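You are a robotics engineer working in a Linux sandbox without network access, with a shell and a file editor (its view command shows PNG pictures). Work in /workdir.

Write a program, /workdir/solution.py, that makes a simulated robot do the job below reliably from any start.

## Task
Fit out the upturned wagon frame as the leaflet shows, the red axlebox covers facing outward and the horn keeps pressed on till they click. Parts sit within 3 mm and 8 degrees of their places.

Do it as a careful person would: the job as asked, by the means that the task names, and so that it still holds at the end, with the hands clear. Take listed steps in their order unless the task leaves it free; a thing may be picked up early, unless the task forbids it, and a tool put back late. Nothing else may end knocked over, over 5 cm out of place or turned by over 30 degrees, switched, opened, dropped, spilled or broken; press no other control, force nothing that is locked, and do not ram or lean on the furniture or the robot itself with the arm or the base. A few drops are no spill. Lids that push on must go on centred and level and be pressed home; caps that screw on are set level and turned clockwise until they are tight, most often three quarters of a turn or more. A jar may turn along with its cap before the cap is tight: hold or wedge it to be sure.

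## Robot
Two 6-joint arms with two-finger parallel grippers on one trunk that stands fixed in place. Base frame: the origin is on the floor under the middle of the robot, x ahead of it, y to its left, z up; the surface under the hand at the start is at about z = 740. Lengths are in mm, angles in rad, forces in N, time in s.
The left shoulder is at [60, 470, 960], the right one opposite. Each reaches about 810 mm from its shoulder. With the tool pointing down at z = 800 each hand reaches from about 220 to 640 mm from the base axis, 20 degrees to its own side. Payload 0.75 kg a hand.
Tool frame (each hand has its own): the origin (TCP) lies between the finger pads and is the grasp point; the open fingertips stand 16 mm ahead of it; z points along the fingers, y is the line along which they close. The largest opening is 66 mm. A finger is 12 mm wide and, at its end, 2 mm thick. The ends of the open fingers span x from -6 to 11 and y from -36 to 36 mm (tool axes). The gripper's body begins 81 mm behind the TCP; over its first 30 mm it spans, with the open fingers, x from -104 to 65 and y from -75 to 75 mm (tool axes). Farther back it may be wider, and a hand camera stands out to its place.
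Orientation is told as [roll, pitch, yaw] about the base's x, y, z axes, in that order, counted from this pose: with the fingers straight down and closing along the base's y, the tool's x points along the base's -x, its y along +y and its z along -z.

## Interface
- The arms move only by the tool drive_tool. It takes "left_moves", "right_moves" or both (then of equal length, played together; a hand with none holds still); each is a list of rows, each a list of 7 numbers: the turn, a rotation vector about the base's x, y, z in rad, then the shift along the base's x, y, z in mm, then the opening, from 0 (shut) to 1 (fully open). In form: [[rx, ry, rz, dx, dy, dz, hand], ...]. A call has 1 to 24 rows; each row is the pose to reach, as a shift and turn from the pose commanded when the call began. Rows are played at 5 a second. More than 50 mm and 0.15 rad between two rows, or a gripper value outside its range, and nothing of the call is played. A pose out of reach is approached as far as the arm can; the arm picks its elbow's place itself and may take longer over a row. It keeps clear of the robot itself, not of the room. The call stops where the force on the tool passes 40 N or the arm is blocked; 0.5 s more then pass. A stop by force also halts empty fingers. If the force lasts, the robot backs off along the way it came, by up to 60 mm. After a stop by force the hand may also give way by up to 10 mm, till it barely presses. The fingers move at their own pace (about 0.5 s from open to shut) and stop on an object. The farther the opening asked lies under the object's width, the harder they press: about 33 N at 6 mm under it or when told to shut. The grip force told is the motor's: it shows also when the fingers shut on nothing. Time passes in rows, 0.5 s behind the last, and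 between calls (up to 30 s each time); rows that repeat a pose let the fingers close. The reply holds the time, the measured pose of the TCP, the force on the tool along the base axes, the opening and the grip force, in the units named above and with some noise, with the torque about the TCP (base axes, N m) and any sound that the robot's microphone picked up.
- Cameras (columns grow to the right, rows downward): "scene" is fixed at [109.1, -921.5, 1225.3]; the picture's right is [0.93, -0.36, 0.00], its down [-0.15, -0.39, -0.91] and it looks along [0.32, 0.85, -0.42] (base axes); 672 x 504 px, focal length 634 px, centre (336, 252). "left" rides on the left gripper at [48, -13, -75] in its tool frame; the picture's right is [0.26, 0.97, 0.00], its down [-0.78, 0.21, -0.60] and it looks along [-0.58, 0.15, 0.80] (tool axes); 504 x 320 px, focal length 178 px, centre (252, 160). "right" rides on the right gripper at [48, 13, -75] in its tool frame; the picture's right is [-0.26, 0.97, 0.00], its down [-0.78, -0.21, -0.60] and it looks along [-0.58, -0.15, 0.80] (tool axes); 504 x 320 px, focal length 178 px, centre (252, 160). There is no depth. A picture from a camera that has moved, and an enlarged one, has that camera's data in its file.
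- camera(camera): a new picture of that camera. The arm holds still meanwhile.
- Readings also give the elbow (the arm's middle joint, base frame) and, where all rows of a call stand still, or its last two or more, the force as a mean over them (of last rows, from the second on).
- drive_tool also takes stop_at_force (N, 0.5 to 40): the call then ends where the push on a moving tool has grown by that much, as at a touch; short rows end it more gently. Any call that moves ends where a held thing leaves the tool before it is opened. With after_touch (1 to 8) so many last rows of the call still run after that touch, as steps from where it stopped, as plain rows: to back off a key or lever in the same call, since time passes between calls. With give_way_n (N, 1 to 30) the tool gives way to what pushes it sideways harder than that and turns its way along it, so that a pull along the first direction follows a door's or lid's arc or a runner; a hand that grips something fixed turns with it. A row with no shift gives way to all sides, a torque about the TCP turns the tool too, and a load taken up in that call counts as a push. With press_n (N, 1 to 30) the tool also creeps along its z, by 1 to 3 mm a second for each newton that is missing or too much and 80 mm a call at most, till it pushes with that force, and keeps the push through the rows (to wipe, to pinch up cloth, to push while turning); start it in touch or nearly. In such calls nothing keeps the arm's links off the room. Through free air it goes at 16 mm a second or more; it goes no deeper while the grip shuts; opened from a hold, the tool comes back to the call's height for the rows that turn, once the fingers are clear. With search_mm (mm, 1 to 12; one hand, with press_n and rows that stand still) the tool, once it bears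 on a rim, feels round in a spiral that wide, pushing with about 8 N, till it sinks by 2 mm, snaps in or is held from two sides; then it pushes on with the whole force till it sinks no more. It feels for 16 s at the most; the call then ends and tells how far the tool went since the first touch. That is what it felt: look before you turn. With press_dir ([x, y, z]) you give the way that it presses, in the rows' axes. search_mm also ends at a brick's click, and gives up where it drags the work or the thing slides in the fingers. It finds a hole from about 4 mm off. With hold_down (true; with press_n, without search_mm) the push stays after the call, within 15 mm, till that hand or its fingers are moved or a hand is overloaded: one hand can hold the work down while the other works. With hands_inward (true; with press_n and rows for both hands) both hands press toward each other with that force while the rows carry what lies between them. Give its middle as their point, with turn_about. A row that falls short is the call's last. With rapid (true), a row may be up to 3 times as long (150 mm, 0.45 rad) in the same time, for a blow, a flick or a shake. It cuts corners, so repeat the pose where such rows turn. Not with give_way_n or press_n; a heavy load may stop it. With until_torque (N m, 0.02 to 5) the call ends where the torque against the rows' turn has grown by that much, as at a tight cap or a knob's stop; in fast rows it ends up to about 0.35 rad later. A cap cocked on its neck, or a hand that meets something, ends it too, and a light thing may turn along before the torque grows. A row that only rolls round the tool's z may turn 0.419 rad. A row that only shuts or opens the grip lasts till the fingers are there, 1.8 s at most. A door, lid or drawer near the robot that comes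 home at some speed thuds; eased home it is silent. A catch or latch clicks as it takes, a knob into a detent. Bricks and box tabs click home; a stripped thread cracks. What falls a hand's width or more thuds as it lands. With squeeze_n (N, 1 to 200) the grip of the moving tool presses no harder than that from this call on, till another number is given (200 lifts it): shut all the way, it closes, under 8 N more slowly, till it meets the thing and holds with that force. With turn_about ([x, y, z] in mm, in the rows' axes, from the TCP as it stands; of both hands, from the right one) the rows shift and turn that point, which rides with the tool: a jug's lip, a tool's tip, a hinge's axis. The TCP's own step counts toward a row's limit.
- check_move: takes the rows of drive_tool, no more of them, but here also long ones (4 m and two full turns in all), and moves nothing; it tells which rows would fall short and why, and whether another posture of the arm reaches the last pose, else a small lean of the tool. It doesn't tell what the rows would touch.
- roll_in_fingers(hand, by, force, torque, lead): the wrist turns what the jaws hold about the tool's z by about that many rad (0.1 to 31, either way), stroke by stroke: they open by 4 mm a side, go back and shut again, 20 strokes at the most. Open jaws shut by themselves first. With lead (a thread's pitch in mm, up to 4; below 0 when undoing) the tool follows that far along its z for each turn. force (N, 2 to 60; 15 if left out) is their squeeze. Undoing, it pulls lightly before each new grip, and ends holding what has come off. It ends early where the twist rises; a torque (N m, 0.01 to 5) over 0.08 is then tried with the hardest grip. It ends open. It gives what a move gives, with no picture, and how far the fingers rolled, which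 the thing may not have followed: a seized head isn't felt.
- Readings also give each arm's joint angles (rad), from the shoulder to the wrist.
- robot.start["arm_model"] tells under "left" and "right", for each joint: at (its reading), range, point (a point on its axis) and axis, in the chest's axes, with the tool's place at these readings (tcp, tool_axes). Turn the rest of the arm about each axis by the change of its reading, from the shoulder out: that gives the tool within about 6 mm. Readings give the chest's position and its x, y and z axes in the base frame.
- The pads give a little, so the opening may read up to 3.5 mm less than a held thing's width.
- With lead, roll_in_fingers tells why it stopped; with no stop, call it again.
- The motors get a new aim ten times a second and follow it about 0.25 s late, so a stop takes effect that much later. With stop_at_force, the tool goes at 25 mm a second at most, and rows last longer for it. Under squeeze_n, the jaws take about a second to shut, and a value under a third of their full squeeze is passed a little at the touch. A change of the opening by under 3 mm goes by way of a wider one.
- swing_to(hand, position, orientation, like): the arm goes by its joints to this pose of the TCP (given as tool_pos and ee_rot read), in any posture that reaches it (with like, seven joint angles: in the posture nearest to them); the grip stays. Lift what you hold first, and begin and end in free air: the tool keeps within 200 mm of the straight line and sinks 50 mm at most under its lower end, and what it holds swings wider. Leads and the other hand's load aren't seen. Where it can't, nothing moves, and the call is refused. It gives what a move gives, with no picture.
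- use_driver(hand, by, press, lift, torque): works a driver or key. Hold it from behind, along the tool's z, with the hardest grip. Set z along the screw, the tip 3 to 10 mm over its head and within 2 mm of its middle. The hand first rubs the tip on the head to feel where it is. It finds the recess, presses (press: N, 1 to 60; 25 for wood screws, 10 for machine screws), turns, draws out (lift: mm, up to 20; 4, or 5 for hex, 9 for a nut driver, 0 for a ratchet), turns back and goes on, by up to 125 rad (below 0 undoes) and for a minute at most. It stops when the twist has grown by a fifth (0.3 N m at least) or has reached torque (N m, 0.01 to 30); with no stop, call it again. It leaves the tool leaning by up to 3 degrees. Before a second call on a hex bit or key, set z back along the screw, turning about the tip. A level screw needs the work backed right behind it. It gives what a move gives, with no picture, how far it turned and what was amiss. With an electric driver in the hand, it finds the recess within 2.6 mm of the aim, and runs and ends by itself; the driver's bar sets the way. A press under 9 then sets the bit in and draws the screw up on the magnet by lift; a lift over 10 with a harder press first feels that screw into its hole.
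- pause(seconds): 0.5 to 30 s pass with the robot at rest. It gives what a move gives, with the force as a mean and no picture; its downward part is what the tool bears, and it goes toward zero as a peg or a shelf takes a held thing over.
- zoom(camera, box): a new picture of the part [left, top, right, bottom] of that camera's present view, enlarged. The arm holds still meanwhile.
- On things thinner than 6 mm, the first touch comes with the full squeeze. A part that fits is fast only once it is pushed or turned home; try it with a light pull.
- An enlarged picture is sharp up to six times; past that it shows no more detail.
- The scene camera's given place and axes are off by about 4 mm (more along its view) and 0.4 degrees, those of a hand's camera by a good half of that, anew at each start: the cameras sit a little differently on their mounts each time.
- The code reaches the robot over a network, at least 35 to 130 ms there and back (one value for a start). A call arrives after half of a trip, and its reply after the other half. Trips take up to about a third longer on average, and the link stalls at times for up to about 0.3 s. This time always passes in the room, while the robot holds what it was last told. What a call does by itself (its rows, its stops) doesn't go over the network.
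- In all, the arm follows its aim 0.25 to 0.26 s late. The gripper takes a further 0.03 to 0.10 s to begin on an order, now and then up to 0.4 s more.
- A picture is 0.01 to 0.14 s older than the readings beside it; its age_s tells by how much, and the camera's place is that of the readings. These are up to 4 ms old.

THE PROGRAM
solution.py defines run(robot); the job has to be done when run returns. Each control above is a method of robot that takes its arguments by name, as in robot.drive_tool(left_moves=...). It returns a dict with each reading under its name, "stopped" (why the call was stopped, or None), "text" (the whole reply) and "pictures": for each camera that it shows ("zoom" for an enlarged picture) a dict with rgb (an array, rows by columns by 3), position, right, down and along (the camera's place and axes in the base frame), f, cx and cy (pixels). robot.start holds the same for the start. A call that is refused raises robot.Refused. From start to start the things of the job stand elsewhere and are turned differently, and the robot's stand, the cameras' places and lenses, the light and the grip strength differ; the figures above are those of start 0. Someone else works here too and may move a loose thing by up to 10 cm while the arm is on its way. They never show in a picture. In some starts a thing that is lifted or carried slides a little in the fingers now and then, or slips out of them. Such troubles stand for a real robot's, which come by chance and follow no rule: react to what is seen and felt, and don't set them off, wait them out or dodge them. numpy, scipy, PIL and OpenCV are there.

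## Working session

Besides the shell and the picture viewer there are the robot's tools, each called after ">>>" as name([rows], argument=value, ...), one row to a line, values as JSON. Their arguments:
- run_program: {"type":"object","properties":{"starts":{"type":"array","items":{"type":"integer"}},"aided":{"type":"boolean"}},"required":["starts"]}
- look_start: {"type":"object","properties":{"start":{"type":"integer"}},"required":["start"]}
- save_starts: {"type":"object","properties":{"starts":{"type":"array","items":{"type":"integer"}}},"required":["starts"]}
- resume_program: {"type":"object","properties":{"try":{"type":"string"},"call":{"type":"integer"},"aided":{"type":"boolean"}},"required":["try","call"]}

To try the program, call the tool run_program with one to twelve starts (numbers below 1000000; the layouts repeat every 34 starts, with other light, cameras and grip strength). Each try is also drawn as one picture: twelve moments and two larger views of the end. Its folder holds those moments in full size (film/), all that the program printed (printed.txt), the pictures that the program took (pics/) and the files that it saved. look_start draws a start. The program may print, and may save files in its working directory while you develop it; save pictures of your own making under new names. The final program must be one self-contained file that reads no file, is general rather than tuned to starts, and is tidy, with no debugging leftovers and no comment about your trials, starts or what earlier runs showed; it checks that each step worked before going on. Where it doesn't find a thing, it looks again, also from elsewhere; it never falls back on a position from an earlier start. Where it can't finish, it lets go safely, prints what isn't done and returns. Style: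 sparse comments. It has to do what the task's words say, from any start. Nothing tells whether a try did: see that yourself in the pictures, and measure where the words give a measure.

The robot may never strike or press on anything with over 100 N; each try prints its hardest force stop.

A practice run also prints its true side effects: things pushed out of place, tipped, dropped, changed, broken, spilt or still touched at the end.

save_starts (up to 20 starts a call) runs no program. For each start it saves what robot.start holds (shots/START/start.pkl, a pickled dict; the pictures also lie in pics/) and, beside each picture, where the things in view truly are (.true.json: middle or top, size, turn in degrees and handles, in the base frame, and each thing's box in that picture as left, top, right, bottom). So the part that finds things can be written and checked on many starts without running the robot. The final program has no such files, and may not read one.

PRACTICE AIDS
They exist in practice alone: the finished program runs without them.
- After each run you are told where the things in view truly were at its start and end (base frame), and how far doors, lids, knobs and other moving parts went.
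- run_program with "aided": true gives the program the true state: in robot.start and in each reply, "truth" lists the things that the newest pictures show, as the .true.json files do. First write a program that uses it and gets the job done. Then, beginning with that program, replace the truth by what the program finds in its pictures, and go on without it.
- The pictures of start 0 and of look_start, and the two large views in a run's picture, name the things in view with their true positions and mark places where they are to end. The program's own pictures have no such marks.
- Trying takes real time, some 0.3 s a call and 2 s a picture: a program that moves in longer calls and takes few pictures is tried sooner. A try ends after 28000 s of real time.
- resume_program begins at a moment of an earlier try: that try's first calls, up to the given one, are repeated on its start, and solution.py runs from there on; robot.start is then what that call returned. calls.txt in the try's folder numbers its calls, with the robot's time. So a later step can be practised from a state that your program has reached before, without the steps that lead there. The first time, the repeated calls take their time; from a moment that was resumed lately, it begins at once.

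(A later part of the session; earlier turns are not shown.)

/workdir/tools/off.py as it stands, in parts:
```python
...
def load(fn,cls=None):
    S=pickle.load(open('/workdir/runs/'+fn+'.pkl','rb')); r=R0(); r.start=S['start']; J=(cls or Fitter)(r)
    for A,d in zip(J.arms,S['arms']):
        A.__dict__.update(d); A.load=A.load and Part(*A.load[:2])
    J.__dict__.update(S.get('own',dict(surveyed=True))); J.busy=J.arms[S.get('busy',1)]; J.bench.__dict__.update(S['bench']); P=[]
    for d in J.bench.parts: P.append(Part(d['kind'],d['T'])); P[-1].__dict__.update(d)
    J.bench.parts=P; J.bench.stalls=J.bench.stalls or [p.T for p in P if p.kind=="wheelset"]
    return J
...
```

```bash
cd /workdir; cat src/j_handler.py src/k_fitter.py; cat exp/log.py exp/full.py build.py
```

```text
# ---------------------------------------------------------------- handling parts

def sits(kind, T, place, mm=2.8, degrees=7):
    miss = step_to(T, matched(kind, T, place))
    return miss[:3] @ way_in(kind, place) < mm - 0.8 and norm(miss[:3]) < mm and norm(miss[3:]) < degrees * DEG


def filling(place, load, T):
    """The tool's pose, turned least from T, that puts its load in the place."""
    return matched(load.kind, T @ load.T, place) @ inv(load.T)


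class Handler(Scout):
    """Picks parts up, fits them and sets them down."""

    def reach_for(self, arm, goal, way):
        arm.glide(shifted(goal, -14 * way), way, 10, 1.5)
        for left in (7, 2.5, 0.2):
            arm.creep(shifted(goal, -left * way), way)

    def pick(self, plan):
        arm, part, bench = plan.arm, plan.part, self.bench
        away = unit(Z - plan.pick.T[:3, 1] * plan.pick.T[2, 1])
        self.go(arm, shifted(plan.pick.T, 32 * away + part.bias * Z), OPEN)
        view = arm.look_at(part.middle, SPANS[part.kind])
        found = refit(part.kind, shifted(part.T, part.bias * Z), [view], bench.wagon() + bench.loose(part), belief((2, 2, 0.5), 1))
        trace("before pick", part.kind, found.score, step_to(part.T, found.T)[:3], part.bias)
        bench.parts.remove(part)
        bench.hints.append((part.kind, part.T))
        if found.score < 0.45 or norm(found.T[:3, 3] - part.middle) > 6:
            raise Trouble(f"the {part.kind} has been moved")
        arm.jaws(plan.pick.opening)
        goal = shifted(plan.pick.T, found.T[:3, 3] - part.middle)
        self.reach_for(arm, goal, -away)
        trace("at pick", step_to(goal, arm.T)[:3], step_to(goal, arm.T)[3:] / DEG)
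        off = (goal - arm.T)[:3, 3] @ arm.T[:3, :3] * [1, 0, 1]
        arm.jaws(0, 3)
        trace("width", arm.width, plan.grip.width, arm.reply[arm.name + "_gripper_force"])
        lying = inv(plan.pick.T) @ part.T
        across = np.ptp(at(lying, part.shape.hull)[:, 1])
        askew = part.kind not in ROUND and across > plan.grip.width + 2 and arm.width > plan.grip.width + 0.8
        if not plan.grip.width - 5 < arm.width < (across if askew else plan.grip.width) + 4:
            raise Trouble(f"the fingers missed the {part.kind}")
        arm.load = Part(part.kind, shifted(lying if askew else inv(plan.grip.T), off))
        self.lift(arm)
        if arm.width < plan.grip.width - 5:
            raise Trouble(f"the {part.kind} has slipped")
        bench.hints.pop()
        self.check_load(arm)
        if askew:
            raise Trouble(f"the {part.kind} sits askew in the fingers")

    def lift(self, arm, height=40):
        """Raises the hand; a buffer that sticks in its hole is drawn out first."""
        if arm.load and arm.load.kind == "buffer":
            T = arm.T @ arm.load.T
            for place in self.bench.frame @ PLACES["buffer"]:
                if norm((T - place)[:3, 3]) < 20 and angle(T[:3, 2], place[:3, 2]) < 25 * DEG:
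                    arm.line(shifted(arm.T, 28 * place[:3, 2]), 4)
        goal = shifted(arm.T, height * Z)
        arm.line(goal if arm.reaches(goal) else arm.drawn_in(goal), 10)

    def let_go(self, arm, opening):
        arm.jaws(opening)
        arm.load = None
        self.lift(arm, 45)

    def check_load(self, arm, view=None):
        """Measures how the part sits in the fingers."""
        load = arm.load
        view = view or arm.look_at(at(arm.T, load.middle), SPANS[load.kind])
        T = arm.T @ load.T
        found = refit(load.kind, T, [view], self.bench.wagon(), belief((1.5, 0.4, 1), (1.5, 4, 1.5), arm.T[:3, :3]))
        step = step_to(load.T, inv(arm.T) @ found.T)
        trace("in hand", found.score, step[:3], step[3:] / DEG)
        if found.score > 0.4:
            load.T = inv(arm.T) @ found.T
        return found.score > 0.4

    def check_frame(self, arm, views, more=()):
        """The frame as this arm sees it now."""
        bench = self.bench
        blockers = [(*thing, 0.5) for thing in [*bench.wagon()[1:], *bench.loose(), *more]]
        blockers += [(arm.load.shape, arm.T @ arm.load.T, 1.5)] if arm.load else []
        prior = belief((4, 4, 1.5), (0.3, 0.3, 2))
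        best = Fit(bench.frame)
        for start in [bench.frame, *scatter(np.array([bench.frame] * 10), (5, 5, 0), (0, 0, 1.5))]:
            found = fit(FRAME, start, views[:1], blockers, prior, (8, 5, 3), gap=5)
            found = fit(FRAME, found.T, views, blockers, prior, (4, 2), anchor=start, gap=5)
            best = max(best, found, key=lambda f: f.score)
            if best.score > 0.66:
                break
        step = step_to(bench.frame, best.T)
        trace("frame", best.score, step[:3], step[3:] / DEG)
        if best.score < 0.55:
            raise Trouble("the frame has been moved")
        bench.frame = on_table(*best.T[:2, 3], heading(best.T[:, 0]))
        return best.T

    def find_frame(self, arm):
        """Looks for the frame from above, near where it was and then farther around."""
        bench = self.bench
        for distance, turn, mm in ((260, 0, 15), (360, 40, 70), (400, -30, 150)):
            self.face(arm, bench.frame[:3, 3] + 30 * Z, distance, turn * arm.side, 15)
            found = spot_frame([arm.look()], scatter(np.array([bench.frame] * 40 * mm), (mm, mm, 0), (0, 0, 4 + mm / 5)))
            trace("find frame", found.score, found.count, step_to(bench.frame, found.T)[:3], step_to(bench.frame, found.T)[3:] / DEG)
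            if found.score > 0.55 and found.count > 300:
                bench.frame = on_table(*found.T[:2, 3], heading(found.T[:, 0] * (found.T[:, 0] @ bench.frame[:, 0])))
                return
        raise Trouble("the wagon frame is not to be seen")

    def aim(self, arm, place, in_sight=False):
        """Takes new pictures of the load and of a place on the frame. Gives the place's pose."""
        held = at(arm.T, arm.load.middle)
        toward = at(self.bench.frame, place[:3, 3]) - held
        views = [arm.look(), arm.look_at(held + unit(toward) * min(norm(toward) / 2, 12), SPANS[arm.load.kind] + 15)]
        frame = self.check_frame(arm, views)
        if not self.check_load(arm, views[1]) and in_sight:
            raise Trouble(f"the {arm.load.kind} is not seen in the fingers")
        return frame @ place

    def line_up(self, arm, place, planned, way):
        """Brings the load to the mouth of its place. Gives the tool's final pose."""
        load, mouth = arm.load, ENTRY[arm.load.kind] + 2
        target = self.aim(arm, place, True)
        for attempt in range(5):
            arm.glide(shifted(filling(target, load, planned), -mouth * way), way, HOVER[load.kind] - mouth, 0.9 + 0.15 * attempt)
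            target = self.aim(arm, place)
            goal = filling(target, load, arm.T)
            miss = step_to(arm.T @ load.T, goal @ load.T)
            trace("lined up", miss[:3] @ self.bench.frame[:3, :3], miss[3:] @ self.bench.frame[:3, :3] / DEG)
            if norm(np.cross(miss[:3], way)) < 1.1 + 0.15 * attempt and norm(miss[3:]) < (2.5 + 0.5 * attempt) * DEG:
                return goal
        raise Trouble(f"the {load.kind} can't be lined up")

    def press(self, arm, goal, way, most, at_end=3.0):
        """Creeps on till the tool is past the goal or is held back by so many newtons. Tells whether something clicked."""
        start = left = (goal - arm.T)[:3, 3] @ way
        softness, sent, lag, click = arm.softness(way)[1], 0, 0, False
        while not click and left > -0.5 * at_end and lag < softness * (most if left > 1.2 else at_end):
            if lag > 2.5:
                more = min(3, 4 / softness)
                arm.shove(way, more)
                sent += more * softness
                if left > 2 and most > at_end:
                    arm.rock()
                    goal = shifted(arm.T, way * ((goal - arm.T)[:3, 3] @ way))
            else:
                sent += max(arm.creep(shifted(goal, at_end * way), way, 0.5, 3), 0.5)
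            left = (goal - arm.T)[:3, 3] @ way
            sent = max(sent, start - left)
            lag, click = sent - start + left, "snap" in arm.reply.get("heard", "")
            trace("press", (arm.T - goal)[:3, 3] @ self.bench.frame[:3, :3], lag / softness, -arm.force @ way, arm.reply.get("heard", ""))
        if lag > 3:
            arm.shove(way, (1 - lag) / softness)
        return click

    def insert(self, arm, place, stand):
        kind = arm.load.kind
        way = way_in(kind, self.bench.frame @ place)
        self.go(arm, shifted(stand.T, -HOVER[kind] * way + 10 * (1 + way[2]) * Z))
        for _ in range(4):
            goal = self.line_up(arm, place, stand.T, way)
            if self.press(arm, goal, way, PUSH[kind], PUSH[kind] if kind == "keep" else 3):
                break
            left = (self.aim(arm, place) - arm.T @ arm.load.T)[:3, 3]
            trace("seated", left @ self.bench.frame[:3, :3])
            if left @ way < SLIDE[kind]:
                break
            arm.line(shifted(arm.T, (left @ way - ENTRY[kind] - 10) * way), 4)
        else:
            raise Trouble(f"the {kind} doesn't go in")
        self.let_go(arm, stand.opening)

    def set_down(self, arm, stand):
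        load = arm.load
        self.go(arm, shifted(stand.T, 30 * Z))
        height = 6 if self.check_load(arm) else 22
        goal = filling(stand.place, load, stand.T)
        arm.glide(shifted(goal, height * Z), -Z, 20, 5)
        self.press(arm, goal, -Z, 4, 4)
        self.bench.hints.append((load.kind, arm.T @ load.T))
        self.let_go(arm, stand.opening)

    def tow_stand(self, end, path):
        grips, options = TOW_GRIPS[end], []
        for arm in self.arms:
            costs = np.max([arm.strain(frame @ grips) for frame in path], 0)
            rolls = np.array([[arm.joints(frame @ grip)[5] for frame in path[[0, -1]]] for grip in grips])
            costs[(abs(rolls).max(1) > 2.7) | (np.ptp(rolls, axis=1) > 2.5)] = np.inf
            options.append((best_stand(arm, path[0] @ grips, costs, np.full(len(grips), 20), self.bench.things(), 25), arm))
        return min(options, key=lambda option: option[0].cost)

    def tow(self, end, path):
        """Draws the frame along by a headstock."""
        bench, (stand, arm) = self.bench, self.tow_stand(end, path)
        if stand.T is None:
            raise Trouble("the frame can't be gripped")
        grip = inv(path[0]) @ stand.T
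        self.go(arm, shifted(stand.T, 42 * Z), stand.opening)
        frame = self.check_frame(arm, [arm.look()])
        arm.glide(shifted(frame @ grip, 20 * Z), -Z, 16, 3)
        for left in (10, 3, 0):
            arm.creep(shifted(frame @ grip, left * Z), -Z)
        arm.jaws(0, 3)
        if not 9 < arm.width < 16:
            raise Trouble("the fingers missed the frame")
        tools = [shifted(T @ grip, (frame @ grip - stand.T)[:3, 3] + 3 * Z) for T in path[1:]]
        arm.follow([arm.joints(T) - arm.offsets for T in tools])
        for _ in range(2):
            trace("towed", (tools[-1] - arm.T)[:3, 3], arm.force, arm.width)
            arm.nudge(np.clip((tools[-1] - arm.T)[:3, 3] * [1, 1, 0], -12, 12))
        trace("towed", (tools[-1] - arm.T)[:3, 3], arm.force, arm.width)
        arm.follow([arm.q])
        bench.frame = path[-1]
        self.let_go(arm, stand.opening)
        self.find_frame(arm)
# ---------------------------------------------------------------- the job

class Fitter(Handler):
    """Works through the leaflet, one step at a time."""

    def __init__(self, robot):
        super().__init__(robot)
        self.berth, self.tows, self.regrips, self.searches, self.attempts = None, 0, 0, 0, Counter()
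        self.surveyed = self.upset = self.doubt = False
        self.troubles = Counter()
        self.mishaps = Trouble, robot.Refused, ValueError, LookupError, cv2.error  # the last come from fits to odd pictures

    @property
    def stage(self):
        return self.surveyed + len(self.bench.fitted)

    @property
    def whim(self):
        return np.clip(1.5 * (self.troubles[self.stage] - 1), 0, 6)

    def undone(self):
        return [(kind, i) for kind in ORDER for i in range(len(PLACES[kind])) if (kind, i) not in self.bench.fitted]

    def due(self):
        return [job for job in self.undone() if job[0] == self.undone()[0][0]]

    def verify(self, kind, index, arm=None):
        """Notes whether a part is seen to sit in its place, starting with the arm that is above it."""
        bench, place, views = self.bench, PLACES[kind][index], []
        bench.fitted.discard((kind, index))
        point = at(bench.frame, place[:3, 3])
        for attempt in range(3):
            if attempt or not arm:
                arm = arm or self.nearest(point)
                self.go(arm, self.viewpoint(arm, point, 125 + 0.4 * SPANS[kind], views), OPEN)
            whole = arm.look()
            views.append(arm.look_at(point, SPANS[kind] + 5))
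            frame = self.check_frame(arm, [whole, views[-1]], [(SHAPES[kind], bench.frame @ place)])
            prior = belief(0.6 + 2 * abs(way_in(kind, place)), 3, frame[:3, :3])
            found = refit(kind, frame @ place, views[-1:], bench.wagon(frame), prior)
            miss = step_to(found.T, matched(kind, found.T, frame @ place))
            trace("verify", kind, index, found.score, miss[:3] @ frame[:3, :3], miss[3:] / DEG)
            if found.score > 0.5 and sits(kind, found.T, frame @ place):
                return bench.fitted.add((kind, index))
        if found.score > 0.6:
            bench.parts.append(Part(kind, found.T))
        else:
            bench.hints.append((kind, found.T))
        raise Trouble(f"a {kind} doesn't sit in its place")

    def plan_aside(self, part, taker, index, frames):
        """A move that stands the part where an arm can well take it on to a place."""
        plans = [Plan()]
        for arm in self.arms:
            if norm(part.middle - arm.shoulder) < arm.stretch + arm.hand:
                goals, penalties = set_down_poses(self.bench, part, arm, taker, index, frames)
                plans.append(plan_move(arm, part, goals, self.bench, self.whim, penalties, limit=40))
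        return min(plans, key=lambda plan: plan.cost)

    def awkwardness(self):
        """For each place that is due, how hard it is to reach."""
        return {job: efforts(self.bench.frame[None], self.arms, *job).min() + 3 * max(self.attempts[job] - 1, 0) for job in self.due()}

    def arrange(self):
        """Takes a step toward having the frame where the arms reach all of it. Tells whether one was needed."""
        bench, current = self.bench, self.undone()[0][0]
        early, stuck = current == "buffer", min(self.awkwardness().values()) > 6
        if not stuck and self.berth and self.berth[0] == early and abs(at(self.berth[1] - bench.frame, FOOTPRINT)).max() < 15:
            return False
        now, later = 3 if stuck else 0.7, 0.05 if early else 0.3
        jobs = {job: now if job[0] == current else later for job in self.undone()}
        urge = 2 * max(0, *(self.attempts[job] - 1 for job in self.undone()))
        tows = plan_tow(bench, self.arms, jobs, urge) if self.tows < 16 else []
        if not tows:
            self.berth = early, bench.frame
            return False
        whole = np.vstack([path for _, path in tows])
        for part in in_the_way(bench, whole):
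            plan = self.plan_aside(part, self.arms[np.argmin(RELAY[part.kind])], 0, whole)
            trace("aside", part.kind, part.middle, plan.cost)
            if plan.arm:
                self.pick(plan)
                self.set_down(plan.arm, plan.put)
                self.follow_hints()
        self.tows += 1
        trace("tow", len(tows), tows[0][0], tows[0][1][-1][:3, 3], heading(tows[0][1][-1][:, 0]) / DEG)
        self.tow(*tows[0])
        self.attempts.clear()
        return True

    def fit_next(self):
        bench, awkward = self.bench, self.awkwardness()
        kind, index = max(awkward, key=lambda job: awkward[job] if awkward[job] < 6 else -awkward[job])
        place, parts = bench.frame @ PLACES[kind][index], [part for part in bench.parts if part.kind == kind]
        approach = -(HOVER[kind] + 8) * way_in(kind, place)
        plan = min((plan_move(arm, part, place @ SYMMETRIES[kind], bench, self.whim, care=1.5, approach=approach)
                    for part in parts for arm in self.arms), key=lambda plan: plan.cost)
        trace("plan", kind, index, plan.cost, plan.arm and plan.arm.name, plan.arm and plan.part.middle,
              plan.arm and np.array([angle(stand.T[:3, 2], -Z) / DEG for stand in (plan.pick, plan.put)]))
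        taker = self.arms[efforts(bench.frame[None], self.arms, kind, index).argmin()]
        excess = plan.cost - 1.5 * min(effort(bench.frame[None], taker, kind, index)[0], 6) - 2
        if excess > 1:
            aside = min((self.plan_aside(part, taker, index, bench.frame[None]) for part in parts), key=lambda plan: plan.cost)
            trace("regrasp", aside.cost, aside.arm and aside.part.middle, aside.arm and aside.put.T[:3, 3])
            if aside.cost < excess and not sits(kind, aside.part.T, aside.put.place, 25, 20) and self.regrips < (2 if plan.arm else 3):
                self.regrips += 1
                self.pick(aside)
                return self.set_down(aside.arm, aside.put)
        self.regrips = 0
        if not plan.arm:
            self.attempts[kind, index] += 3
            raise Trouble(f"no way to bring a {kind} to its place")
        self.pick(plan)
        self.attempts[kind, index] += 1
        self.insert(plan.arm, PLACES[kind][index], plan.put)
        plan.arm.jaws(OPEN)
        self.verify(kind, index, plan.arm)

    def follow_hints(self):
        while self.bench.hints:
            kind, T = self.bench.hints.pop()
            self.inspect((kind,), T)

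    def audit(self):
        """Looks again at the fitted parts that nothing holds down."""
        fitted = self.bench.fitted
        covers = {"spring": lambda i: ("axlebox", i), "axlebox": lambda i: ("wheelset", i // 2)}
        for kind, i in sorted(fitted, key=lambda job: at(self.bench.frame, PLACES[job[0]][job[1]][:3, 3])[1]):
            if kind not in covers or covers[kind](i) not in fitted:
                self.verify(kind, i)
        self.doubt = False

    def recover(self):
        """Gets the hand up and empty, and finds the frame again."""
        arm, bench = self.busy, self.bench
        arm.rest()
        if arm.load and arm.width < 4:
            bench.hints.append((arm.load.kind, arm.T @ arm.load.T))
            arm.load = None
        if not arm.load and arm.opening < arm.width + 1:
            arm.jaws(arm.width + 10)
        if arm.T[2, 3] < TABLE + 130:
            self.lift(arm, min(TABLE + 140 - arm.T[2, 3], 80))
        if arm.load and arm.load.kind == "wheelset":  # it blocks the view
            self.get_rid(arm)
        if self.surveyed:
            self.find_frame(arm)
        if arm.load:
            self.get_rid(arm)
        self.upset = False

    def get_rid(self, arm):
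        """Sets the load down wherever its present grip allows."""
        bench, load = self.bench, arm.load
        goals, costs = set_down_poses(bench, Part(load.kind, arm.T @ load.T), arm, arm, 0, bench.frame[None])
        tools = (goals[:, None] @ SYMMETRIES[load.kind][::3] @ inv(load.T)).reshape(-1, 4, 4)
        hand = np.vstack([PALM.hull, *(at(T, shape.hull) for shape, T in fingers_at(np.eye(4), arm.width + 9))])
        drops = np.maximum(bench.height(tools[:, :3, 3]) + 1.5 - spread(tools, hand)[..., 2].min(1), 0)
        tools[:, 2, 3] += drops
        costs = np.repeat(costs, len(tools) // len(goals)) + arm.strain(tools) + 2 * drops
        stand = best_stand(arm, tools, costs, np.full(len(tools), arm.width + 1), bench.things(), costs.min() + 15)
        if stand.T is None:
            raise Trouble(f"the {load.kind} can't be set down")
        stand.place = stand.T @ load.T
        self.set_down(arm, stand)

    def lower(self, arm):
        """Sets the load down on whatever is below it."""
        self.press(arm, shifted(arm.T, (TABLE - arm.T[2, 3]) * Z), -Z, 4, 4)
        self.let_go(arm, arm.width + 10)

    def step(self):
        bench = self.bench
        if self.upset:
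            self.recover()
        elif not self.surveyed:
            self.bench = Bench()
            self.survey(self.arms[::-1], self.calibrate())
            self.surveyed = True
        elif bench.hints:
            self.follow_hints()
        elif self.doubt:
            self.audit()
        elif any(bench.missing(kind) > 0 for kind in ORDER) and self.searches < 2:
            self.searches += 1
            self.survey(self.arms[::-1], vary=1.0)
        elif not any(part.kind == self.undone()[0][0] for part in bench.parts):
            self.searches = 1
            raise Trouble(f"a {self.undone()[0][0]} is not to be found")
        elif not self.arrange():
            self.fit_next()
            self.doubt = not self.undone()

    def knock_off(self, arm):
        """Leaves the hand empty and out of the way."""
        for put_down in (self.get_rid, self.get_rid, self.lower):
            with suppress(*self.mishaps):
                if arm.load:
                    put_down(arm)
                return self.park(arm)

    def work(self):
        while (self.undone() or self.doubt or self.upset) and self.troubles[self.stage] < 14:
            try:
                self.step()
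            except self.mishaps as trouble:
                trace("TROUBLE", trouble)
                self.troubles[self.stage] += 1
                self.upset, self.searches = True, min(self.searches, 1)
                self.doubt |= not self.busy.synced and self.busy.width > 4
        for arm in sorted(self.arms, key=lambda arm: arm is not self.busy):
            self.knock_off(arm)
        left = Counter(kind for kind, _ in self.undone())
        print("Not fitted: " + ", ".join(f"{count} x {kind}" for kind, count in left.items()) if left else "All parts are fitted.")
import pickle, time, traceback
np.set_printoptions(precision=2,suppress=True,linewidth=170)
LOG=[]
class Logged:
    def __init__(s,robot):
        s.r=robot; s.start=robot.start; s.Refused=robot.Refused; s.n=0; s.last=dict(robot.start); s.truth=robot.start.get('truth')
        LOG.append(dict(n=0,name='start',args={},rep={k:v for k,v in robot.start.items() if k!='pictures'}))
    def __getattr__(s,name):
        def call(**a):
            t=time.time(); s.n+=1
            r=getattr(s.r,name)(**a)
            if 'left_tool_pos' in r or 'right_tool_pos' in r: s.last={**s.last,**r}
            if r.get('truth'): s.truth=r['truth']
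            LOG.append(dict(n=s.n,name=name,args=a,dt=time.time()-t,rep={k:v for k,v in r.items() if k not in('pictures','text') and (k!='truth' or name in('camera','zoom'))},last={k:v for k,v in s.last.items() if k not in('pictures','arm_model','truth','text')},pics={c:{k:v for k,v in p.items() if k!='rgb'} for c,p in r.get('pictures',{}).items()}))
            return r
        return call
def run(robot):
    try: main(Logged(robot))
    finally: pickle.dump(LOG,open('log.pkl','wb'))
_look=Arm.look
def look(self,*a,**k):
    v=_look(self,*a,**k)
    LOG[-1].update(arm=self.name,q=v.q,cam=v.T,tool=self.T,width=self.width,gains=self.gains,tag=TAG[0],stack=[f.name for f in traceback.extract_stack()[-5:-1]])
    return v
Arm.look=look
TAG=[None]
R_=[None]
def trace(*a):
    r=R_[0]; f=lambda x:'%.2f'%x if isinstance(x,(float,np.floating)) else '['+' '.join('%.1f'%y for y in x)+']' if isinstance(x,np.ndarray) else str(x)
    s='%d %.0fs '%(r.n,r.last['time_s'])+' '.join(map(f,a))
    if a[0]=='TROUBLE' and not isinstance(a[1],Trouble): s+=' !! '+' < '.join('%s:%d'%(f.name,f.lineno) for f in traceback.extract_tb(a[1].__traceback__)[::-1])
    open('trace.txt','a').write(s+'\n')
    if LOUD[0]: print(s)
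LOUD=[False]
def run(robot):
    R_[0]=Logged(robot)
    try: main(R_[0])
    finally: pickle.dump(LOG,open('log.pkl','wb')); print('cpu %.0f rss %d'%(time.process_time(),__import__('resource').getrusage(0).ru_maxrss//1024))
def save(J,name):
    B=J.bench
    pickle.dump(dict(n=J.robot.n,own={k:v for k,v in J.__dict__.items() if k not in('robot','arms','bench','busy','start0','mishaps')},busy=J.arms.index(J.busy),start=getattr(J,'start0',J.robot.start),arms=[{k:(v if k!='load' else v and (v.kind,v.T)) for k,v in A.__dict__.items() if k not in('robot','reply')} for A in J.arms],
        bench={**B.__dict__,'parts':[{k:v for k,v in p.__dict__.items() if k!='shape'} for p in B.parts]}),open(name+'.pkl','wb'))
    trace('saved',name)
def restore(cls,r,fn):
    S=pickle.load(open('/workdir/runs/'+fn+'.pkl','rb')); now=r.start; r.start=S['start']; J=cls(r); J.start0=S['start']; r.n=S['n']
    for A,d in zip(J.arms,S['arms']):
        A.__dict__.update(d); A.load=A.load and Part(*A.load[:2])
    J.__dict__.update(S.get('own',dict(surveyed=True))); J.busy=J.arms[S.get('busy',1)]; J.bench.__dict__.update(S['bench']); P=[]
    for d in J.bench.parts: P.append(Part(d['kind'],d['T'])); P[-1].__dict__.update(d)
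    J.bench.parts=P; J.bench.stalls=J.bench.stalls or [p.T for p in P if p.kind=="wheelset"]
    return J
def tr(r,name):
    t=r.truth; t=t['things'] if isinstance(t,dict) else t
    F=[x for x in t if x['name']=='wagon frame'][0]; T=on_table(*F['centre'][:2],F['yaw']*DEG)
    print('  TRUE',F['centre'],F['yaw'],[(at(inv(T),x['centre']).round(1).tolist(),x['tilt'],x['foot_top_z']) for x in t if name in x['name'] and norm(at(inv(T),x['centre']))<170])
heard=lambda A:[(k,v) for k,v in A.reply.items() if k not in('text','truth','pictures','stopped','time_s') and not k.startswith(('left','right','chest'))] or ''
def choose(J,A,kind):
    B=J.bench
    i=min(range(len(PLACES[kind])),key=lambda i:norm((B.frame@PLACES[kind][i])[:3,3]-A.shoulder)); place=PLACES[kind][i]
    plans=[plan_move(A,p,B.frame@place@SYMMETRIES[kind],B) for p in B.parts if p.kind==kind]; plan=min(plans,key=lambda p:p.cost)
    print(kind,np.round([p.cost for p in plans],1),'tilts %.0f %.0f'%(angle(plan.pick.T[:3,2],-Z)/DEG,angle(plan.put.T[:3,2],-Z)/DEG))
    return i,place,plan
_step=Fitter.step
def step(J):
    if J.surveyed: save(J,'S%d'%J.robot.n)
    _step(J)
Fitter.step=step
def report(r):
    T=open('trace.txt').read().splitlines()
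    print('; '.join(l.replace('TROUBLE ','')[:70] for l in T if 'TROUBLE' in l)[:700])
def main(r):
    J=restore(Fitter,r,RESUME) if RESUME else Fitter(r)
    if not RESUME: J.start0={**r.start,'pictures':{k:{**p,'rgb':np.zeros_like(p['rgb'])[:,:,:1].repeat(3,2)} for k,p in r.start['pictures'].items() if k!='scene'}}
    try: J.work()
    finally: report(r)
RESUME=None
import sys,glob
src=[open(f).read().rstrip()+'\n' for f in sorted(glob.glob('/workdir/src/*.py'))]
src+=[open(f).read() for f in sys.argv[1:]]
open('/workdir/solution.py','w').write('\n\n'.join(src))
```

```bash
cd /workdir; cat tools/t.sh tools/off.py tools/call.py tools/pm2.py; for s in 1 2 3 5 6 7 10 11 12; do echo "== $s"; grep -c . runs/033_start$s/trace.txt; grep TROUBLE runs/033_start$s/trace.txt | cut -c1-110 | head -14; done
```

```text
#!/bin/bash
# t.sh RUN a b : trace lines for calls a..b
awk -v a=$2 -v b=$3 '$1>=a && $1<=b {$2=""; print}' /workdir/runs/$1/trace.txt | cut -c1-${4:-120}
exec(open('/workdir/tools/dev.py').read())
def trace(*a): print(*a)
class R0: Refused=KeyboardInterrupt
def load(fn,cls=None):
    S=pickle.load(open('/workdir/runs/'+fn+'.pkl','rb')); r=R0(); r.start=S['start']; J=(cls or Fitter)(r)
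    for A,d in zip(J.arms,S['arms']):
        A.__dict__.update(d); A.load=A.load and Part(*A.load[:2])
    J.__dict__.update(S.get('own',dict(surveyed=True))); J.busy=J.arms[S.get('busy',1)]; J.bench.__dict__.update(S['bench']); P=[]
    for d in J.bench.parts: P.append(Part(d['kind'],d['T'])); P[-1].__dict__.update(d)
    J.bench.parts=P; J.bench.stalls=J.bench.stalls or [p.T for p in P if p.kind=="wheelset"]
    return J
def plan_view(B,frames=(),marks=(),txt=''):
    s=2.4; im=np.full((int(700/s),int(1300/s),3),40,np.uint8); px=lambda p:(int((650-p[1])/s),int((880-p[0])/s))
    xs=np.arange(880,180,-s)[:im.shape[0]];ys=np.arange(650,-650,-s)[:im.shape[1]]
    G=np.stack([*np.meshgrid(xs,ys,indexing='ij')],-1); im[B.inside(G)>0]=(60,90,60)
    poly=lambda P,c:cv2.polylines(im,[cv2.convexHull(np.array([px(p) for p in P]))],True,c)
    for y in(470,-470): cv2.circle(im,px((60,y)),int(540/s),(120,120,120),1)
    for sh,T in B.fixtures(): poly(at(T,sh.hull),(150,200,220))
    for k,F in enumerate([B.frame,*frames]): poly(at(F,rim(125,78)),[(0,0,255),(0,255,255),(255,255,0),(255,0,255)][k%4])
    for p in B.parts: poly(at(p.T,p.shape.hull),{'spring':(255,150,0),'axlebox':(0,165,255)}.get(p.kind,(255,255,255)))
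    for m in marks: cv2.circle(im,px(m),7,(0,0,255),1)
    cv2.putText(im,txt,(4,16),0,.5,(255,255,255),1); return im
def states(run): return sorted(int(os.path.basename(f)[1:-4]) for f in glob.glob(f'/workdir/runs/{run}/S*.pkl'))
def lines(run,key): return [(int(l.split()[0]),l.strip()) for l in open(f'/workdir/runs/{run}/trace.txt') if key in l]
_L={}
def getlog(run):
    if run not in _L:
        L=pickle.load(open(f'/workdir/runs/{run}/log.pkl','rb')); E=[l for l in L if l['name'] in('camera','zoom')]
        F=[f for f in sorted(glob.glob(f'/workdir/runs/{run}/pics/*.png'),key=lambda f:int(os.path.basename(f).split('_')[0])) if not os.path.basename(f).startswith('000_')]
        for e,f in zip(E,F[len(F)-len(E):]): e['file']=f
        _L[run]={l['n']:l for l in L}
    return _L[run]
def getview(run,n):
    e=getlog(run)[n]; p=dict(list(e['pics'].values())[0]); p['rgb']=cv2.imread(e['file'])[:,:,::-1].copy()
    v=View(p,e['cam'],fingers_at(e['tool'],e['width']),e['gains']); v.tool=e['tool']; v.source=p; v.q=e['q']; return v
# call.py RUN a b : calls with joints
import pickle,sys,numpy as np
np.set_printoptions(precision=2,suppress=True,linewidth=170)
L=pickle.load(open(f'/workdir/runs/{sys.argv[1]}/log.pkl','rb'))
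for l in L:
    if int(sys.argv[2])<=l['n']<=int(sys.argv[3]):
        a=l['args']; arm='left' if 'left_moves' in a or a.get('hand')=='left' else 'right'; r=l['rep']
        rows=a.get(arm+'_moves')
        print(l['n'],l['name'],arm if rows else '',len(rows) if rows else '',np.array(rows[-1]) if rows else '',r.get(arm+'_tool_pos') if rows else '',r.get(arm+'_joint angles') if rows else '',r.get(arm+'_ft_force') if rows else '',r.get(arm+'_gripper_width') if rows else '',r.get('heard',''))
        if len(sys.argv)>4 and (r.get('stopped') or any('reach' in k for k in r)):
            print([ (k,v) for k,v in r.items() if 'reach' in k or k=='stopped']); print(np.array(rows))
# pm2.py cols RUN:n,n RUN:n ...
exec(open('/workdir/tools/dev.py').read())
ims=[]
for a in sys.argv[2:]:
    run,ns=a.split(':'); L=pickle.load(open(f'/workdir/runs/{run}/log.pkl','rb')); E=[l['n'] for l in L if l['name'] in('camera','zoom')]
    F=[f for f in sorted(glob.glob(f'/workdir/runs/{run}/pics/*.png'),key=lambda f:int(os.path.basename(f).split('_')[0])) if not os.path.basename(f).startswith('000_')]
    for n in map(int,ns.split(',')):
        im=(255*(cv2.imread(F[E.index(n)])/255)**.8).astype(np.uint8); cv2.putText(im,run[9:]+':'+str(n),(4,14),0,.5,(255,255,255),1,cv2.LINE_AA); ims.append(im)
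grid('a.png',ims,int(sys.argv[1]))
== 1
1140
387 483s TROUBLE no way to bring a buffer to its place
411 510s TROUBLE no way to bring a buffer to its place
437 549s TROUBLE no way to bring a buffer to its place
462 582s TROUBLE no way to bring a buffer to its place
1704 2133s TROUBLE the keep doesn't go in
1801 2235s TROUBLE a buffer doesn't sit in its place
1894 2373s TROUBLE the buffer has been moved
2065 2545s TROUBLE a buffer is not to be found
2144 2612s TROUBLE a buffer is not to be found
2221 2676s TROUBLE a buffer is not to be found
2298 2737s TROUBLE a buffer is not to be found
2377 2806s TROUBLE a buffer is not to be found
2458 2881s TROUBLE a buffer is not to be found
2537 2948s TROUBLE a buffer is not to be found
== 2
1061
510 626s TROUBLE the spring has been moved
1568 1833s TROUBLE the frame can't be gripped
1572 1837s TROUBLE the frame can't be gripped
1576 1840s TROUBLE the frame can't be gripped
1580 1844s TROUBLE the frame can't be gripped
1584 1848s TROUBLE the frame can't be gripped
1587 1851s TROUBLE the frame can't be gripped
1796 2130s TROUBLE a buffer doesn't sit in its place
1810 2147s TROUBLE a buffer doesn't sit in its place
2021 2380s TROUBLE a buffer doesn't sit in its place
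2067 2428s TROUBLE a buffer doesn't sit in its place
== 3
881
1367 1601s TROUBLE right arm: stopped in row 5 (right hand): the force on the tool passed its limit at 40 N (t
1627 1942s TROUBLE a buffer doesn't sit in its place
1758 2076s TROUBLE a buffer doesn't sit in its place
== 5
617
245 313s TROUBLE the spring has been moved
949 1123s TROUBLE the cylinder can't be lined up
1183 1332s TROUBLE the cylinder doesn't go in
1489 1651s TROUBLE a spring is not to be found
1560 1701s TROUBLE a spring is not to be found
1630 1750s TROUBLE a spring is not to be found
1700 1797s TROUBLE a spring is not to be found
1770 1845s TROUBLE a spring is not to be found
1840 1893s TROUBLE a spring is not to be found
1910 1942s TROUBLE a spring is not to be found
1987 2002s TROUBLE a spring is not to be found
2057 2046s TROUBLE a spring is not to be found
2127 2096s TROUBLE a spring is not to be found
2197 2144s TROUBLE a spring is not to be found
== 6
695
1240 1508s TROUBLE no way to bring a keep to its place
1244 1515s TROUBLE no way to bring a keep to its place
1270 1556s TROUBLE no way to bring a keep to its place
1274 1560s TROUBLE no way to bring a keep to its place
1299 1593s TROUBLE no way to bring a keep to its place
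1303 1597s TROUBLE no way to bring a keep to its place
1327 1629s TROUBLE no way to bring a keep to its place
1331 1633s TROUBLE no way to bring a keep to its place
1357 1673s TROUBLE no way to bring a keep to its place
1361 1677s TROUBLE no way to bring a keep to its place
1387 1716s TROUBLE no way to bring a keep to its place
1391 1720s TROUBLE no way to bring a keep to its place
1415 1749s TROUBLE no way to bring a keep to its place
1419 1753s TROUBLE no way to bring a keep to its place
== 7
360
488 605s TROUBLE no way to bring a buffer to its place
513 643s TROUBLE no way to bring a buffer to its place
537 672s TROUBLE no way to bring a buffer to its place
563 712s TROUBLE no way to bring a buffer to its place
588 746s TROUBLE no way to bring a buffer to its place
612 776s TROUBLE no way to bring a buffer to its place
636 804s TROUBLE no way to bring a buffer to its place
660 833s TROUBLE no way to bring a buffer to its place
686 874s TROUBLE no way to bring a buffer to its place
710 908s TROUBLE no way to bring a buffer to its place
736 948s TROUBLE no way to bring a buffer to its place
794 1021s TROUBLE no way to bring a buffer to its place
820 1060s TROUBLE no way to bring a buffer to its place
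844 1092s TROUBLE no way to bring a buffer to its place
== 10
704
245 296s TROUBLE the frame has been moved
1401 1746s TROUBLE the keep is not seen in the fingers
== 11
679
960 1141s TROUBLE right arm: stopped in row 11 (right hand): the held thing left the tool; the commanded pose 
== 12
846
46 57s TROUBLE the views of the frame don't agree
427 469s TROUBLE row 4 steps farther than a row can; nothing moved !! _answer:53 < call:67 < call:2257 < play:
700 802s TROUBLE no way to bring a buffer to its place
725 838s TROUBLE no way to bring a buffer to its place
891 1051s TROUBLE no way to bring a buffer to its place
918 1094s TROUBLE no way to bring a buffer to its place
942 1126s TROUBLE no way to bring a buffer to its place
966 1157s TROUBLE no way to bring a buffer to its place
990 1188s TROUBLE no way to bring a buffer to its place
1014 1220s TROUBLE no way to bring a buffer to its place
1038 1252s TROUBLE no way to bring a buffer to its place
```

```bash
cd /workdir; ls runs/033_start1 | grep -v '^S'; cat runs/033_start1/printed.txt | tail -30 | cut -c1-300; python - <<'E'
import pickle
L=pickle.load(open('runs/033_start10/log.pkl','rb'))
for l in L[::-1]:
    if l['rep'].get('truth'):
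        print(l['n'],l['name']); t=l['rep']['truth']; print(type(t))
        for x in (t['things'] if isinstance(t,dict) else t): print(x)
        break
E
```

```text
calls.txt
film
film.png
log.pkl
pics
printed.txt
solution.py
trace.txt
All parts are fitted.
387 483s no way to bring a buffer to its place; 411 510s no way to bring a buffer to its place; 437 549s no way to bring a buffer to its place; 462 582s no way to bring a buffer to its place; 1704 2133s the keep doesn't go in; 1801 2235s a buffer doesn't sit in its place; 1894 2373s the buffer has b
cpu 177 rss 324
1511 zoom
<class 'list'>
{'name': 'wagon frame', 'centre': [396.0, -39.0, 774.0], 'size': [285.0, 156.0, 68.0], 'yaw': -85.0, 'tilt': 0, 'foot_top_z': [740.0, 808.0]}
{'name': 'axle spring', 'centre': [468.0, -98.0, 771.0], 'size': [12.0, 11.0, 18.0], 'yaw': -172.0, 'tilt': 0, 'foot_top_z': [762.0, 780.0]}
{'name': 'axlebox', 'centre': [335.0, -110.0, 790.0], 'size': [27.0, 19.0, 20.0], 'yaw': -85.0, 'tilt': 0, 'foot_top_z': [780.0, 800.0]}
{'name': 'buffer', 'centre': [427.0, 100.0, 759.0], 'size': [24.0, 24.0, 48.0], 'yaw': 165.0, 'tilt': 94, 'foot_top_z': [743.0, 775.0]}
{'name': 'axle spring', 'centre': [324.0, 20.0, 771.0], 'size': [12.0, 11.0, 18.0], 'yaw': -152.0, 'tilt': 0, 'foot_top_z': [762.0, 780.0]}
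{'name': 'axlebox', 'centre': [469.0, -97.0, 790.0], 'size': [27.0, 19.0, 20.0], 'yaw': 95.0, 'tilt': 0, 'foot_top_z': [780.0, 800.0]}
{'name': 'buffer', 'centre': [340.0, 92.0, 759.0], 'size': [24.0, 24.0, 48.0], 'yaw': 26.0, 'tilt': 94, 'foot_top_z': [743.0, 775.0]}
{'name': 'axlebox', 'centre': [457.0, 33.0, 790.0], 'size': [27.0, 19.0, 20.0], 'yaw': 95.0, 'tilt': 0, 'foot_top_z': [780.0, 800.0]}
{'name': 'buffer', 'centre': [365.0, -177.0, 759.0], 'size': [24.0, 24.0, 48.0], 'yaw': 165.0, 'tilt': 94, 'foot_top_z': [743.0, 775.0]}
{'name': 'axle spring', 'centre': [337.0, -110.0, 771.0], 'size': [12.0, 11.0, 18.0], 'yaw': -84.0, 'tilt': 0, 'foot_top_z': [762.0, 780.0]}
{'name': 'axlebox', 'centre': [323.0, 20.0, 790.0], 'size': [27.0, 19.0, 20.0], 'yaw': -84.0, 'tilt': 0, 'foot_top_z': [780.0, 800.0]}
{'name': 'buffer', 'centre': [453.0, -169.0, 759.0], 'size': [24.0, 24.0, 48.0], 'yaw': 26.0, 'tilt': 94, 'foot_top_z': [743.0, 775.0]}
{'name': 'wheelset', 'centre': [401.0, -104.0, 792.0], 'size': [63.0, 63.0, 142.0], 'yaw': 95.0, 'tilt': 90, 'foot_top_z': [748.0, 836.0]}
{'name': 'wheelset', 'centre': [389.0, 26.0, 792.0], 'size': [63.0, 63.0, 142.0], 'yaw': -85.0, 'tilt': 90, 'foot_top_z': [755.0, 829.0]}
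{'name': 'brake cylinder', 'centre': [397.0, -39.0, 767.0], 'size': [35.0, 35.0, 42.0], 'yaw': 148.0, 'tilt': 0, 'foot_top_z': [746.0, 788.0]}
{'name': 'horn keep', 'centre': [324.0, 20.0, 807.0], 'size': [44.0, 12.0, 12.0], 'yaw': 96.0, 'tilt': 0, 'foot_top_z': [801.0, 813.0]}
```

```bash
cd /workdir; for s in 1 2 3 10 11 12; do echo "== $s"; grep "verify buffer" runs/033_start$s/trace.txt | cut -c1-100; done
```

```text
== 1
326 406s verify buffer 3 0.81 [1.2 0.1 2.0] [3.5 3.1 -0.0]
365 450s verify buffer 2 0.78 [1.3 0.0 2.0] [3.6 3.3 -0.4]
714 954s verify buffer 0 0.71 [-1.3 0.2 1.6] [0.6 4.2 0.2]
753 994s verify buffer 1 0.67 [-1.3 -0.3 0.7] [0.5 3.6 -0.3]
1764 2198s verify buffer 1 0.79 [-1.3 -0.3 1.7] [-5.0 -0.5 0.0]
1767 2199s verify buffer 0 0.80 [-1.9 0.0 1.3] [-5.5 -0.6 0.1]
1795 2227s verify buffer 3 0.77 [3.3 -0.3 1.1] [3.0 0.3 0.1]
1798 2232s verify buffer 3 0.68 [2.5 0.2 1.3] [5.4 0.5 0.3]
1801 2235s verify buffer 3 0.77 [3.0 0.5 1.9] [4.4 0.4 -0.2]
1810 2252s verify buffer 1 0.77 [-1.4 -0.3 1.5] [-4.4 -0.4 0.4]
1813 2254s verify buffer 0 0.76 [-2.4 0.1 1.0] [-3.8 -0.4 0.5]
1816 2258s verify buffer 0 0.77 [-1.8 0.0 1.4] [-5.0 -0.5 -0.2]
1845 2291s verify buffer 2 0.79 [2.5 -0.1 1.4] [3.0 0.3 -0.2]
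1848 2295s verify buffer 2 0.65 [1.7 -0.0 1.2] [5.2 0.5 0.3]
2831 3246s verify buffer 0 0.79 [-1.6 -0.2 1.5] [-1.7 1.3 -1.1]
2837 3250s verify buffer 1 0.86 [-2.2 -0.3 1.2] [-4.3 3.3 -0.4]
2840 3254s verify buffer 1 0.81 [-2.1 0.2 1.0] [-4.1 3.1 -0.9]
2843 3259s verify buffer 1 0.65 [-3.2 -0.3 0.7] [0.5 -0.4 -1.9]
2851 3268s verify buffer 0 0.80 [-1.3 -0.1 1.5] [-3.4 2.6 -0.7]
2872 3284s verify buffer 2 0.73 [1.4 0.1 0.7] [3.6 -2.8 -0.1]
2924 3347s verify buffer 3 0.74 [1.1 0.1 2.0] [3.6 -2.7 -0.9]
2969 3394s verify buffer 1 0.75 [-1.4 -0.3 1.1] [-2.5 1.9 0.1]
2972 3395s verify buffer 0 0.79 [-1.3 0.1 1.6] [-3.8 2.9 0.1]
2978 3401s verify buffer 1 0.84 [-1.0 -0.1 1.2] [-3.9 3.0 0.1]
2996 3414s verify buffer 2 0.71 [1.4 0.1 0.7] [3.5 -2.7 -0.0]
3003 3425s verify buffer 3 0.70 [0.8 0.2 2.3] [3.3 -2.5 -0.3]
== 2
352 442s verify buffer 0 0.84 [-1.4 -0.6 1.9] [-3.5 1.9 -1.6]
406 503s verify buffer 1 0.84 [-1.3 -0.0 2.2] [-4.2 2.4 0.1]
463 564s verify buffer 2 0.78 [1.3 0.1 1.8] [3.4 -1.9 -0.4]
504 610s verify buffer 3 0.49 [0.1 -0.2 0.6] [-0.6 0.3 1.0]
507 613s verify buffer 3 0.79 [1.5 -0.2 0.6] [2.4 -1.4 0.6]
1784 2118s verify buffer 1 0.72 [-3.4 -0.4 1.3] [-3.5 -0.8 0.2]
1787 2121s verify buffer 1 0.58 [-1.6 0.3 1.0] [-1.2 -0.3 1.2]
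1790 2123s verify buffer 0 0.56 [-3.1 0.2 -0.0] [-2.7 -0.7 0.6]
1793 2125s verify buffer 0 0.75 [-3.6 0.0 1.3] [-4.4 -1.1 0.4]
1796 2130s verify buffer 0 0.74 [-3.5 -0.4 1.5] [-4.6 -1.1 0.2]
1804 2139s verify buffer 1 0.70 [-3.3 -0.3 1.5] [-3.2 -0.8 0.5]
1807 2143s verify buffer 1 0.69 [-3.2 0.3 1.5] [-3.9 -0.9 -0.3]
1810 2147s verify buffer 1 0.67 [-3.6 -0.0 1.3] [-4.4 -1.0 0.1]
1843 2180s verify buffer 3 0.74 [1.9 -0.0 1.0] [4.8 1.2 0.2]
1846 2182s verify buffer 2 0.80 [1.9 0.2 1.1] [5.1 1.2 0.1]
1892 2232s verify buffer 1 0.66 [-1.6 -0.3 1.2] [-3.7 -0.9 0.3]
1972 2332s verify buffer 0 0.70 [-1.0 -0.0 1.7] [-4.8 -1.1 0.3]
1975 2335s verify buffer 1 0.69 [-1.0 -0.2 1.3] [-5.4 -1.3 0.1]
1978 2336s verify buffer 0 0.72 [-0.8 -0.1 1.2] [-5.8 -1.4 0.1]
2006 2360s verify buffer 3 0.71 [2.3 -0.1 1.3] [3.5 0.8 0.4]
2009 2363s verify buffer 3 0.79 [2.6 -0.2 1.2] [4.1 1.0 0.1]
2012 2368s verify buffer 3 0.81 [1.9 0.3 1.5] [5.4 1.3 -0.7]
2015 2371s verify buffer 2 0.77 [2.2 0.1 1.3] [4.0 1.0 0.3]
2018 2376s verify buffer 2 0.81 [2.3 -0.5 1.2] [3.7 0.9 0.3]
2021 2380s verify buffer 2 0.77 [2.4 -0.0 1.2] [4.0 1.0 -0.0]
2030 2393s verify buffer 1 0.73 [-1.7 -0.4 1.2] [-3.5 -0.8 0.2]
2033 2396s verify buffer 0 0.73 [-1.4 0.1 1.3] [-3.1 -0.7 0.6]
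2061 2419s verify buffer 3 0.70 [2.3 -0.2 1.3] [3.3 0.8 0.3]
2064 2423s verify buffer 3 0.76 [2.6 -0.2 1.5] [3.7 0.9 -0.0]
2067 2428s verify buffer 3 0.76 [2.5 -0.1 1.2] [3.4 0.8 1.0]
2076 2443s verify buffer 1 0.76 [-1.5 2.7 1.3] [-4.1 -1.0 0.2]
2079 2446s verify buffer 1 0.59 [-1.6 -0.2 2.1] [-4.8 -1.1 -0.2]
2082 2448s verify buffer 0 0.70 [-0.9 -0.1 1.4] [-5.1 -1.2 0.3]
2151 2510s verify buffer 3 0.75 [1.6 -0.4 0.7] [2.5 0.6 0.1]
2190 2543s verify buffer 2 0.80 [1.7 0.1 1.0] [3.6 0.9 0.1]
2194 2550s verify buffer 1 0.73 [-1.6 -0.3 1.3] [-3.5 -0.8 0.1]
2197 2553s verify buffer 0 0.76 [-1.4 0.0 1.3] [-3.3 -0.8 0.5]
2225 2576s verify buffer 3 0.77 [1.0 -0.1 0.8] [4.6 1.1 0.3]
2228 2578s verify buffer 2 0.78 [1.2 0.1 1.0] [5.3 1.2 0.4]
== 3
432 517s verify buffer 3 0.81 [1.3 0.6 1.7] [-2.7 2.7 -1.3]
478 565s verify buffer 2 0.67 [1.4 0.2 1.1] [-2.4 2.4 0.2]
534 631s verify buffer 1 0.80 [-1.3 0.5 1.8] [2.7 -2.8 1.6]
587 686s verify buffer 0 0.74 [-1.3 0.2 1.3] [2.7 -2.7 0.9]
1378 1616s verify buffer 3 0.70 [1.3 -0.1 1.5] [-3.8 2.2 0.1]
1381 1618s verify buffer 2 0.76 [0.9 -0.1 1.9] [-4.6 2.6 -0.3]
1400 1634s verify buffer 1 0.53 [-0.1 0.3 0.3] [1.0 -0.5 -0.2]
1404 1643s verify buffer 0 0.75 [-1.5 -0.1 1.9] [3.3 -1.9 -0.1]
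1591 1905s verify buffer 2 0.76 [1.0 0.1 1.0] [-4.2 -2.6 0.1]
1594 1907s verify buffer 3 0.65 [1.9 0.2 1.2] [-3.1 -1.9 1.0]
1621 1933s verify buffer 0 0.73 [-3.6 0.3 1.4] [1.9 1.2 0.8]
1624 1937s verify buffer 0 0.76 [-3.4 0.0 1.4] [3.3 2.1 -0.2]
1627 1942s verify buffer 0 0.83 [-2.6 0.5 1.1] [5.1 3.2 0.2]
1636 1958s verify buffer 2 0.67 [1.4 0.2 1.8] [-1.2 -0.7 0.5]
1639 1959s verify buffer 3 0.72 [1.8 0.4 1.6] [-2.7 -1.7 0.8]
1667 1985s verify buffer 1 0.77 [-2.3 -0.1 1.4] [3.2 2.0 -0.0]
1670 1988s verify buffer 1 0.72 [-1.7 0.5 2.0] [4.4 2.8 0.3]
1714 2030s verify buffer 0 0.74 [-1.2 -0.0 1.4] [3.2 2.0 -0.3]
1718 2037s verify buffer 2 0.67 [1.3 0.2 1.9] [-1.8 -1.2 0.5]
1721 2039s verify buffer 3 0.71 [1.9 0.4 1.5] [-2.3 -1.5 0.9]
1749 2064s verify buffer 0 0.75 [-1.4 0.2 1.3] [2.4 1.5 0.2]
1752 2066s verify buffer 1 0.80 [-2.5 -0.2 1.0] [3.0 1.9 -0.1]
1755 2070s verify buffer 1 0.79 [-1.9 0.6 2.1] [4.8 3.0 0.4]
1758 2076s verify buffer 1 0.76 [-2.5 -0.1 1.0] [3.6 2.3 -0.0]
1767 2090s verify buffer 2 0.67 [1.4 0.2 1.6] [-1.5 -0.9 0.5]
1770 2092s verify buffer 3 0.72 [1.8 0.4 1.5] [-2.9 -1.8 0.9]
1800 2128s verify buffer 0 0.79 [-1.4 0.1 1.3] [2.7 1.7 0.2]
1839 2164s verify buffer 1 0.74 [-1.2 0.0 1.1] [2.6 1.6 0.4]
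1843 2172s verify buffer 2 0.71 [1.1 0.2 1.8] [-3.3 -2.1 0.4]
1846 2173s verify buffer 3 0.74 [1.8 0.4 1.5] [-2.6 -1.6 0.9]
1876 2209s verify buffer 0 0.78 [-1.5 0.2 1.3] [2.5 1.6 0.2]
1879 2210s verify buffer 1 0.81 [-1.1 0.1 1.4] [2.8 1.7 0.5]
== 10
297 368s verify buffer 2 0.80 [1.2 -0.3 1.5] [4.3 -0.8 0.8]
338 415s verify buffer 3 0.78 [1.1 -0.4 1.4] [4.5 -0.8 0.9]
464 594s verify buffer 0 0.70 [-1.8 0.2 0.3] [-1.6 2.7 0.4]
510 650s verify buffer 1 0.70 [-1.5 -0.4 0.8] [-1.3 2.2 -0.1]
1472 1821s verify buffer 1 0.70 [-1.1 -0.3 1.8] [-5.2 -0.5 0.2]
1475 1823s verify buffer 0 0.51 [-0.6 0.3 -0.5] [1.4 0.1 1.5]
1504 1855s verify buffer 3 0.78 [2.1 -0.2 1.2] [3.3 0.3 0.1]
1508 1862s verify buffer 3 0.81 [1.8 -0.0 1.3] [4.8 0.5 0.2]
1511 1867s verify buffer 2 0.81 [1.8 -0.1 1.6] [3.5 0.3 -0.2]
== 11
326 399s verify buffer 0 0.85 [-1.3 -0.3 1.9] [-2.9 3.3 -0.1]
374 450s verify buffer 2 0.75 [1.6 -0.2 1.7] [2.8 -3.1 0.7]
417 501s verify buffer 1 0.70 [-1.4 -0.4 1.2] [-2.1 2.4 -0.4]
457 539s verify buffer 3 0.72 [1.3 0.1 1.6] [2.9 -3.2 -0.3]
1445 1668s verify buffer 1 0.78 [-1.4 -0.2 1.3] [-5.4 -0.3 -0.1]
1448 1669s verify buffer 0 0.82 [-1.2 -0.1 1.6] [-5.3 -0.3 -0.0]
1473 1692s verify buffer 3 0.80 [2.2 -0.2 1.1] [2.9 0.2 0.2]
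1476 1698s verify buffer 3 0.76 [1.7 0.1 1.0] [5.0 0.3 0.2]
1479 1703s verify buffer 2 0.82 [1.7 -0.1 1.3] [5.2 0.3 -0.0]
== 12
630 718s verify buffer 2 0.76 [1.4 -0.0 1.3] [4.4 1.3 -0.2]
668 758s verify buffer 3 0.83 [1.1 -0.1 1.6] [4.7 1.4 -0.2]
858 1003s verify buffer 0 0.78 [-1.2 -0.1 1.5] [-4.5 -0.9 -0.3]
1169 1401s verify buffer 1 0.81 [-1.3 0.2 1.9] [-4.0 -0.5 -0.0]
1790 2040s verify buffer 1 0.79 [-1.3 -0.3 1.3] [-4.8 -0.6 0.1]
1793 2041s verify buffer 0 0.80 [-1.2 -0.1 1.6] [-5.2 -0.6 0.1]
1817 2059s verify buffer 3 0.83 [1.3 -0.3 1.6] [4.8 0.6 0.1]
1820 2062s verify buffer 2 0.79 [1.5 -0.1 1.5] [5.3 0.6 -0.0]
```

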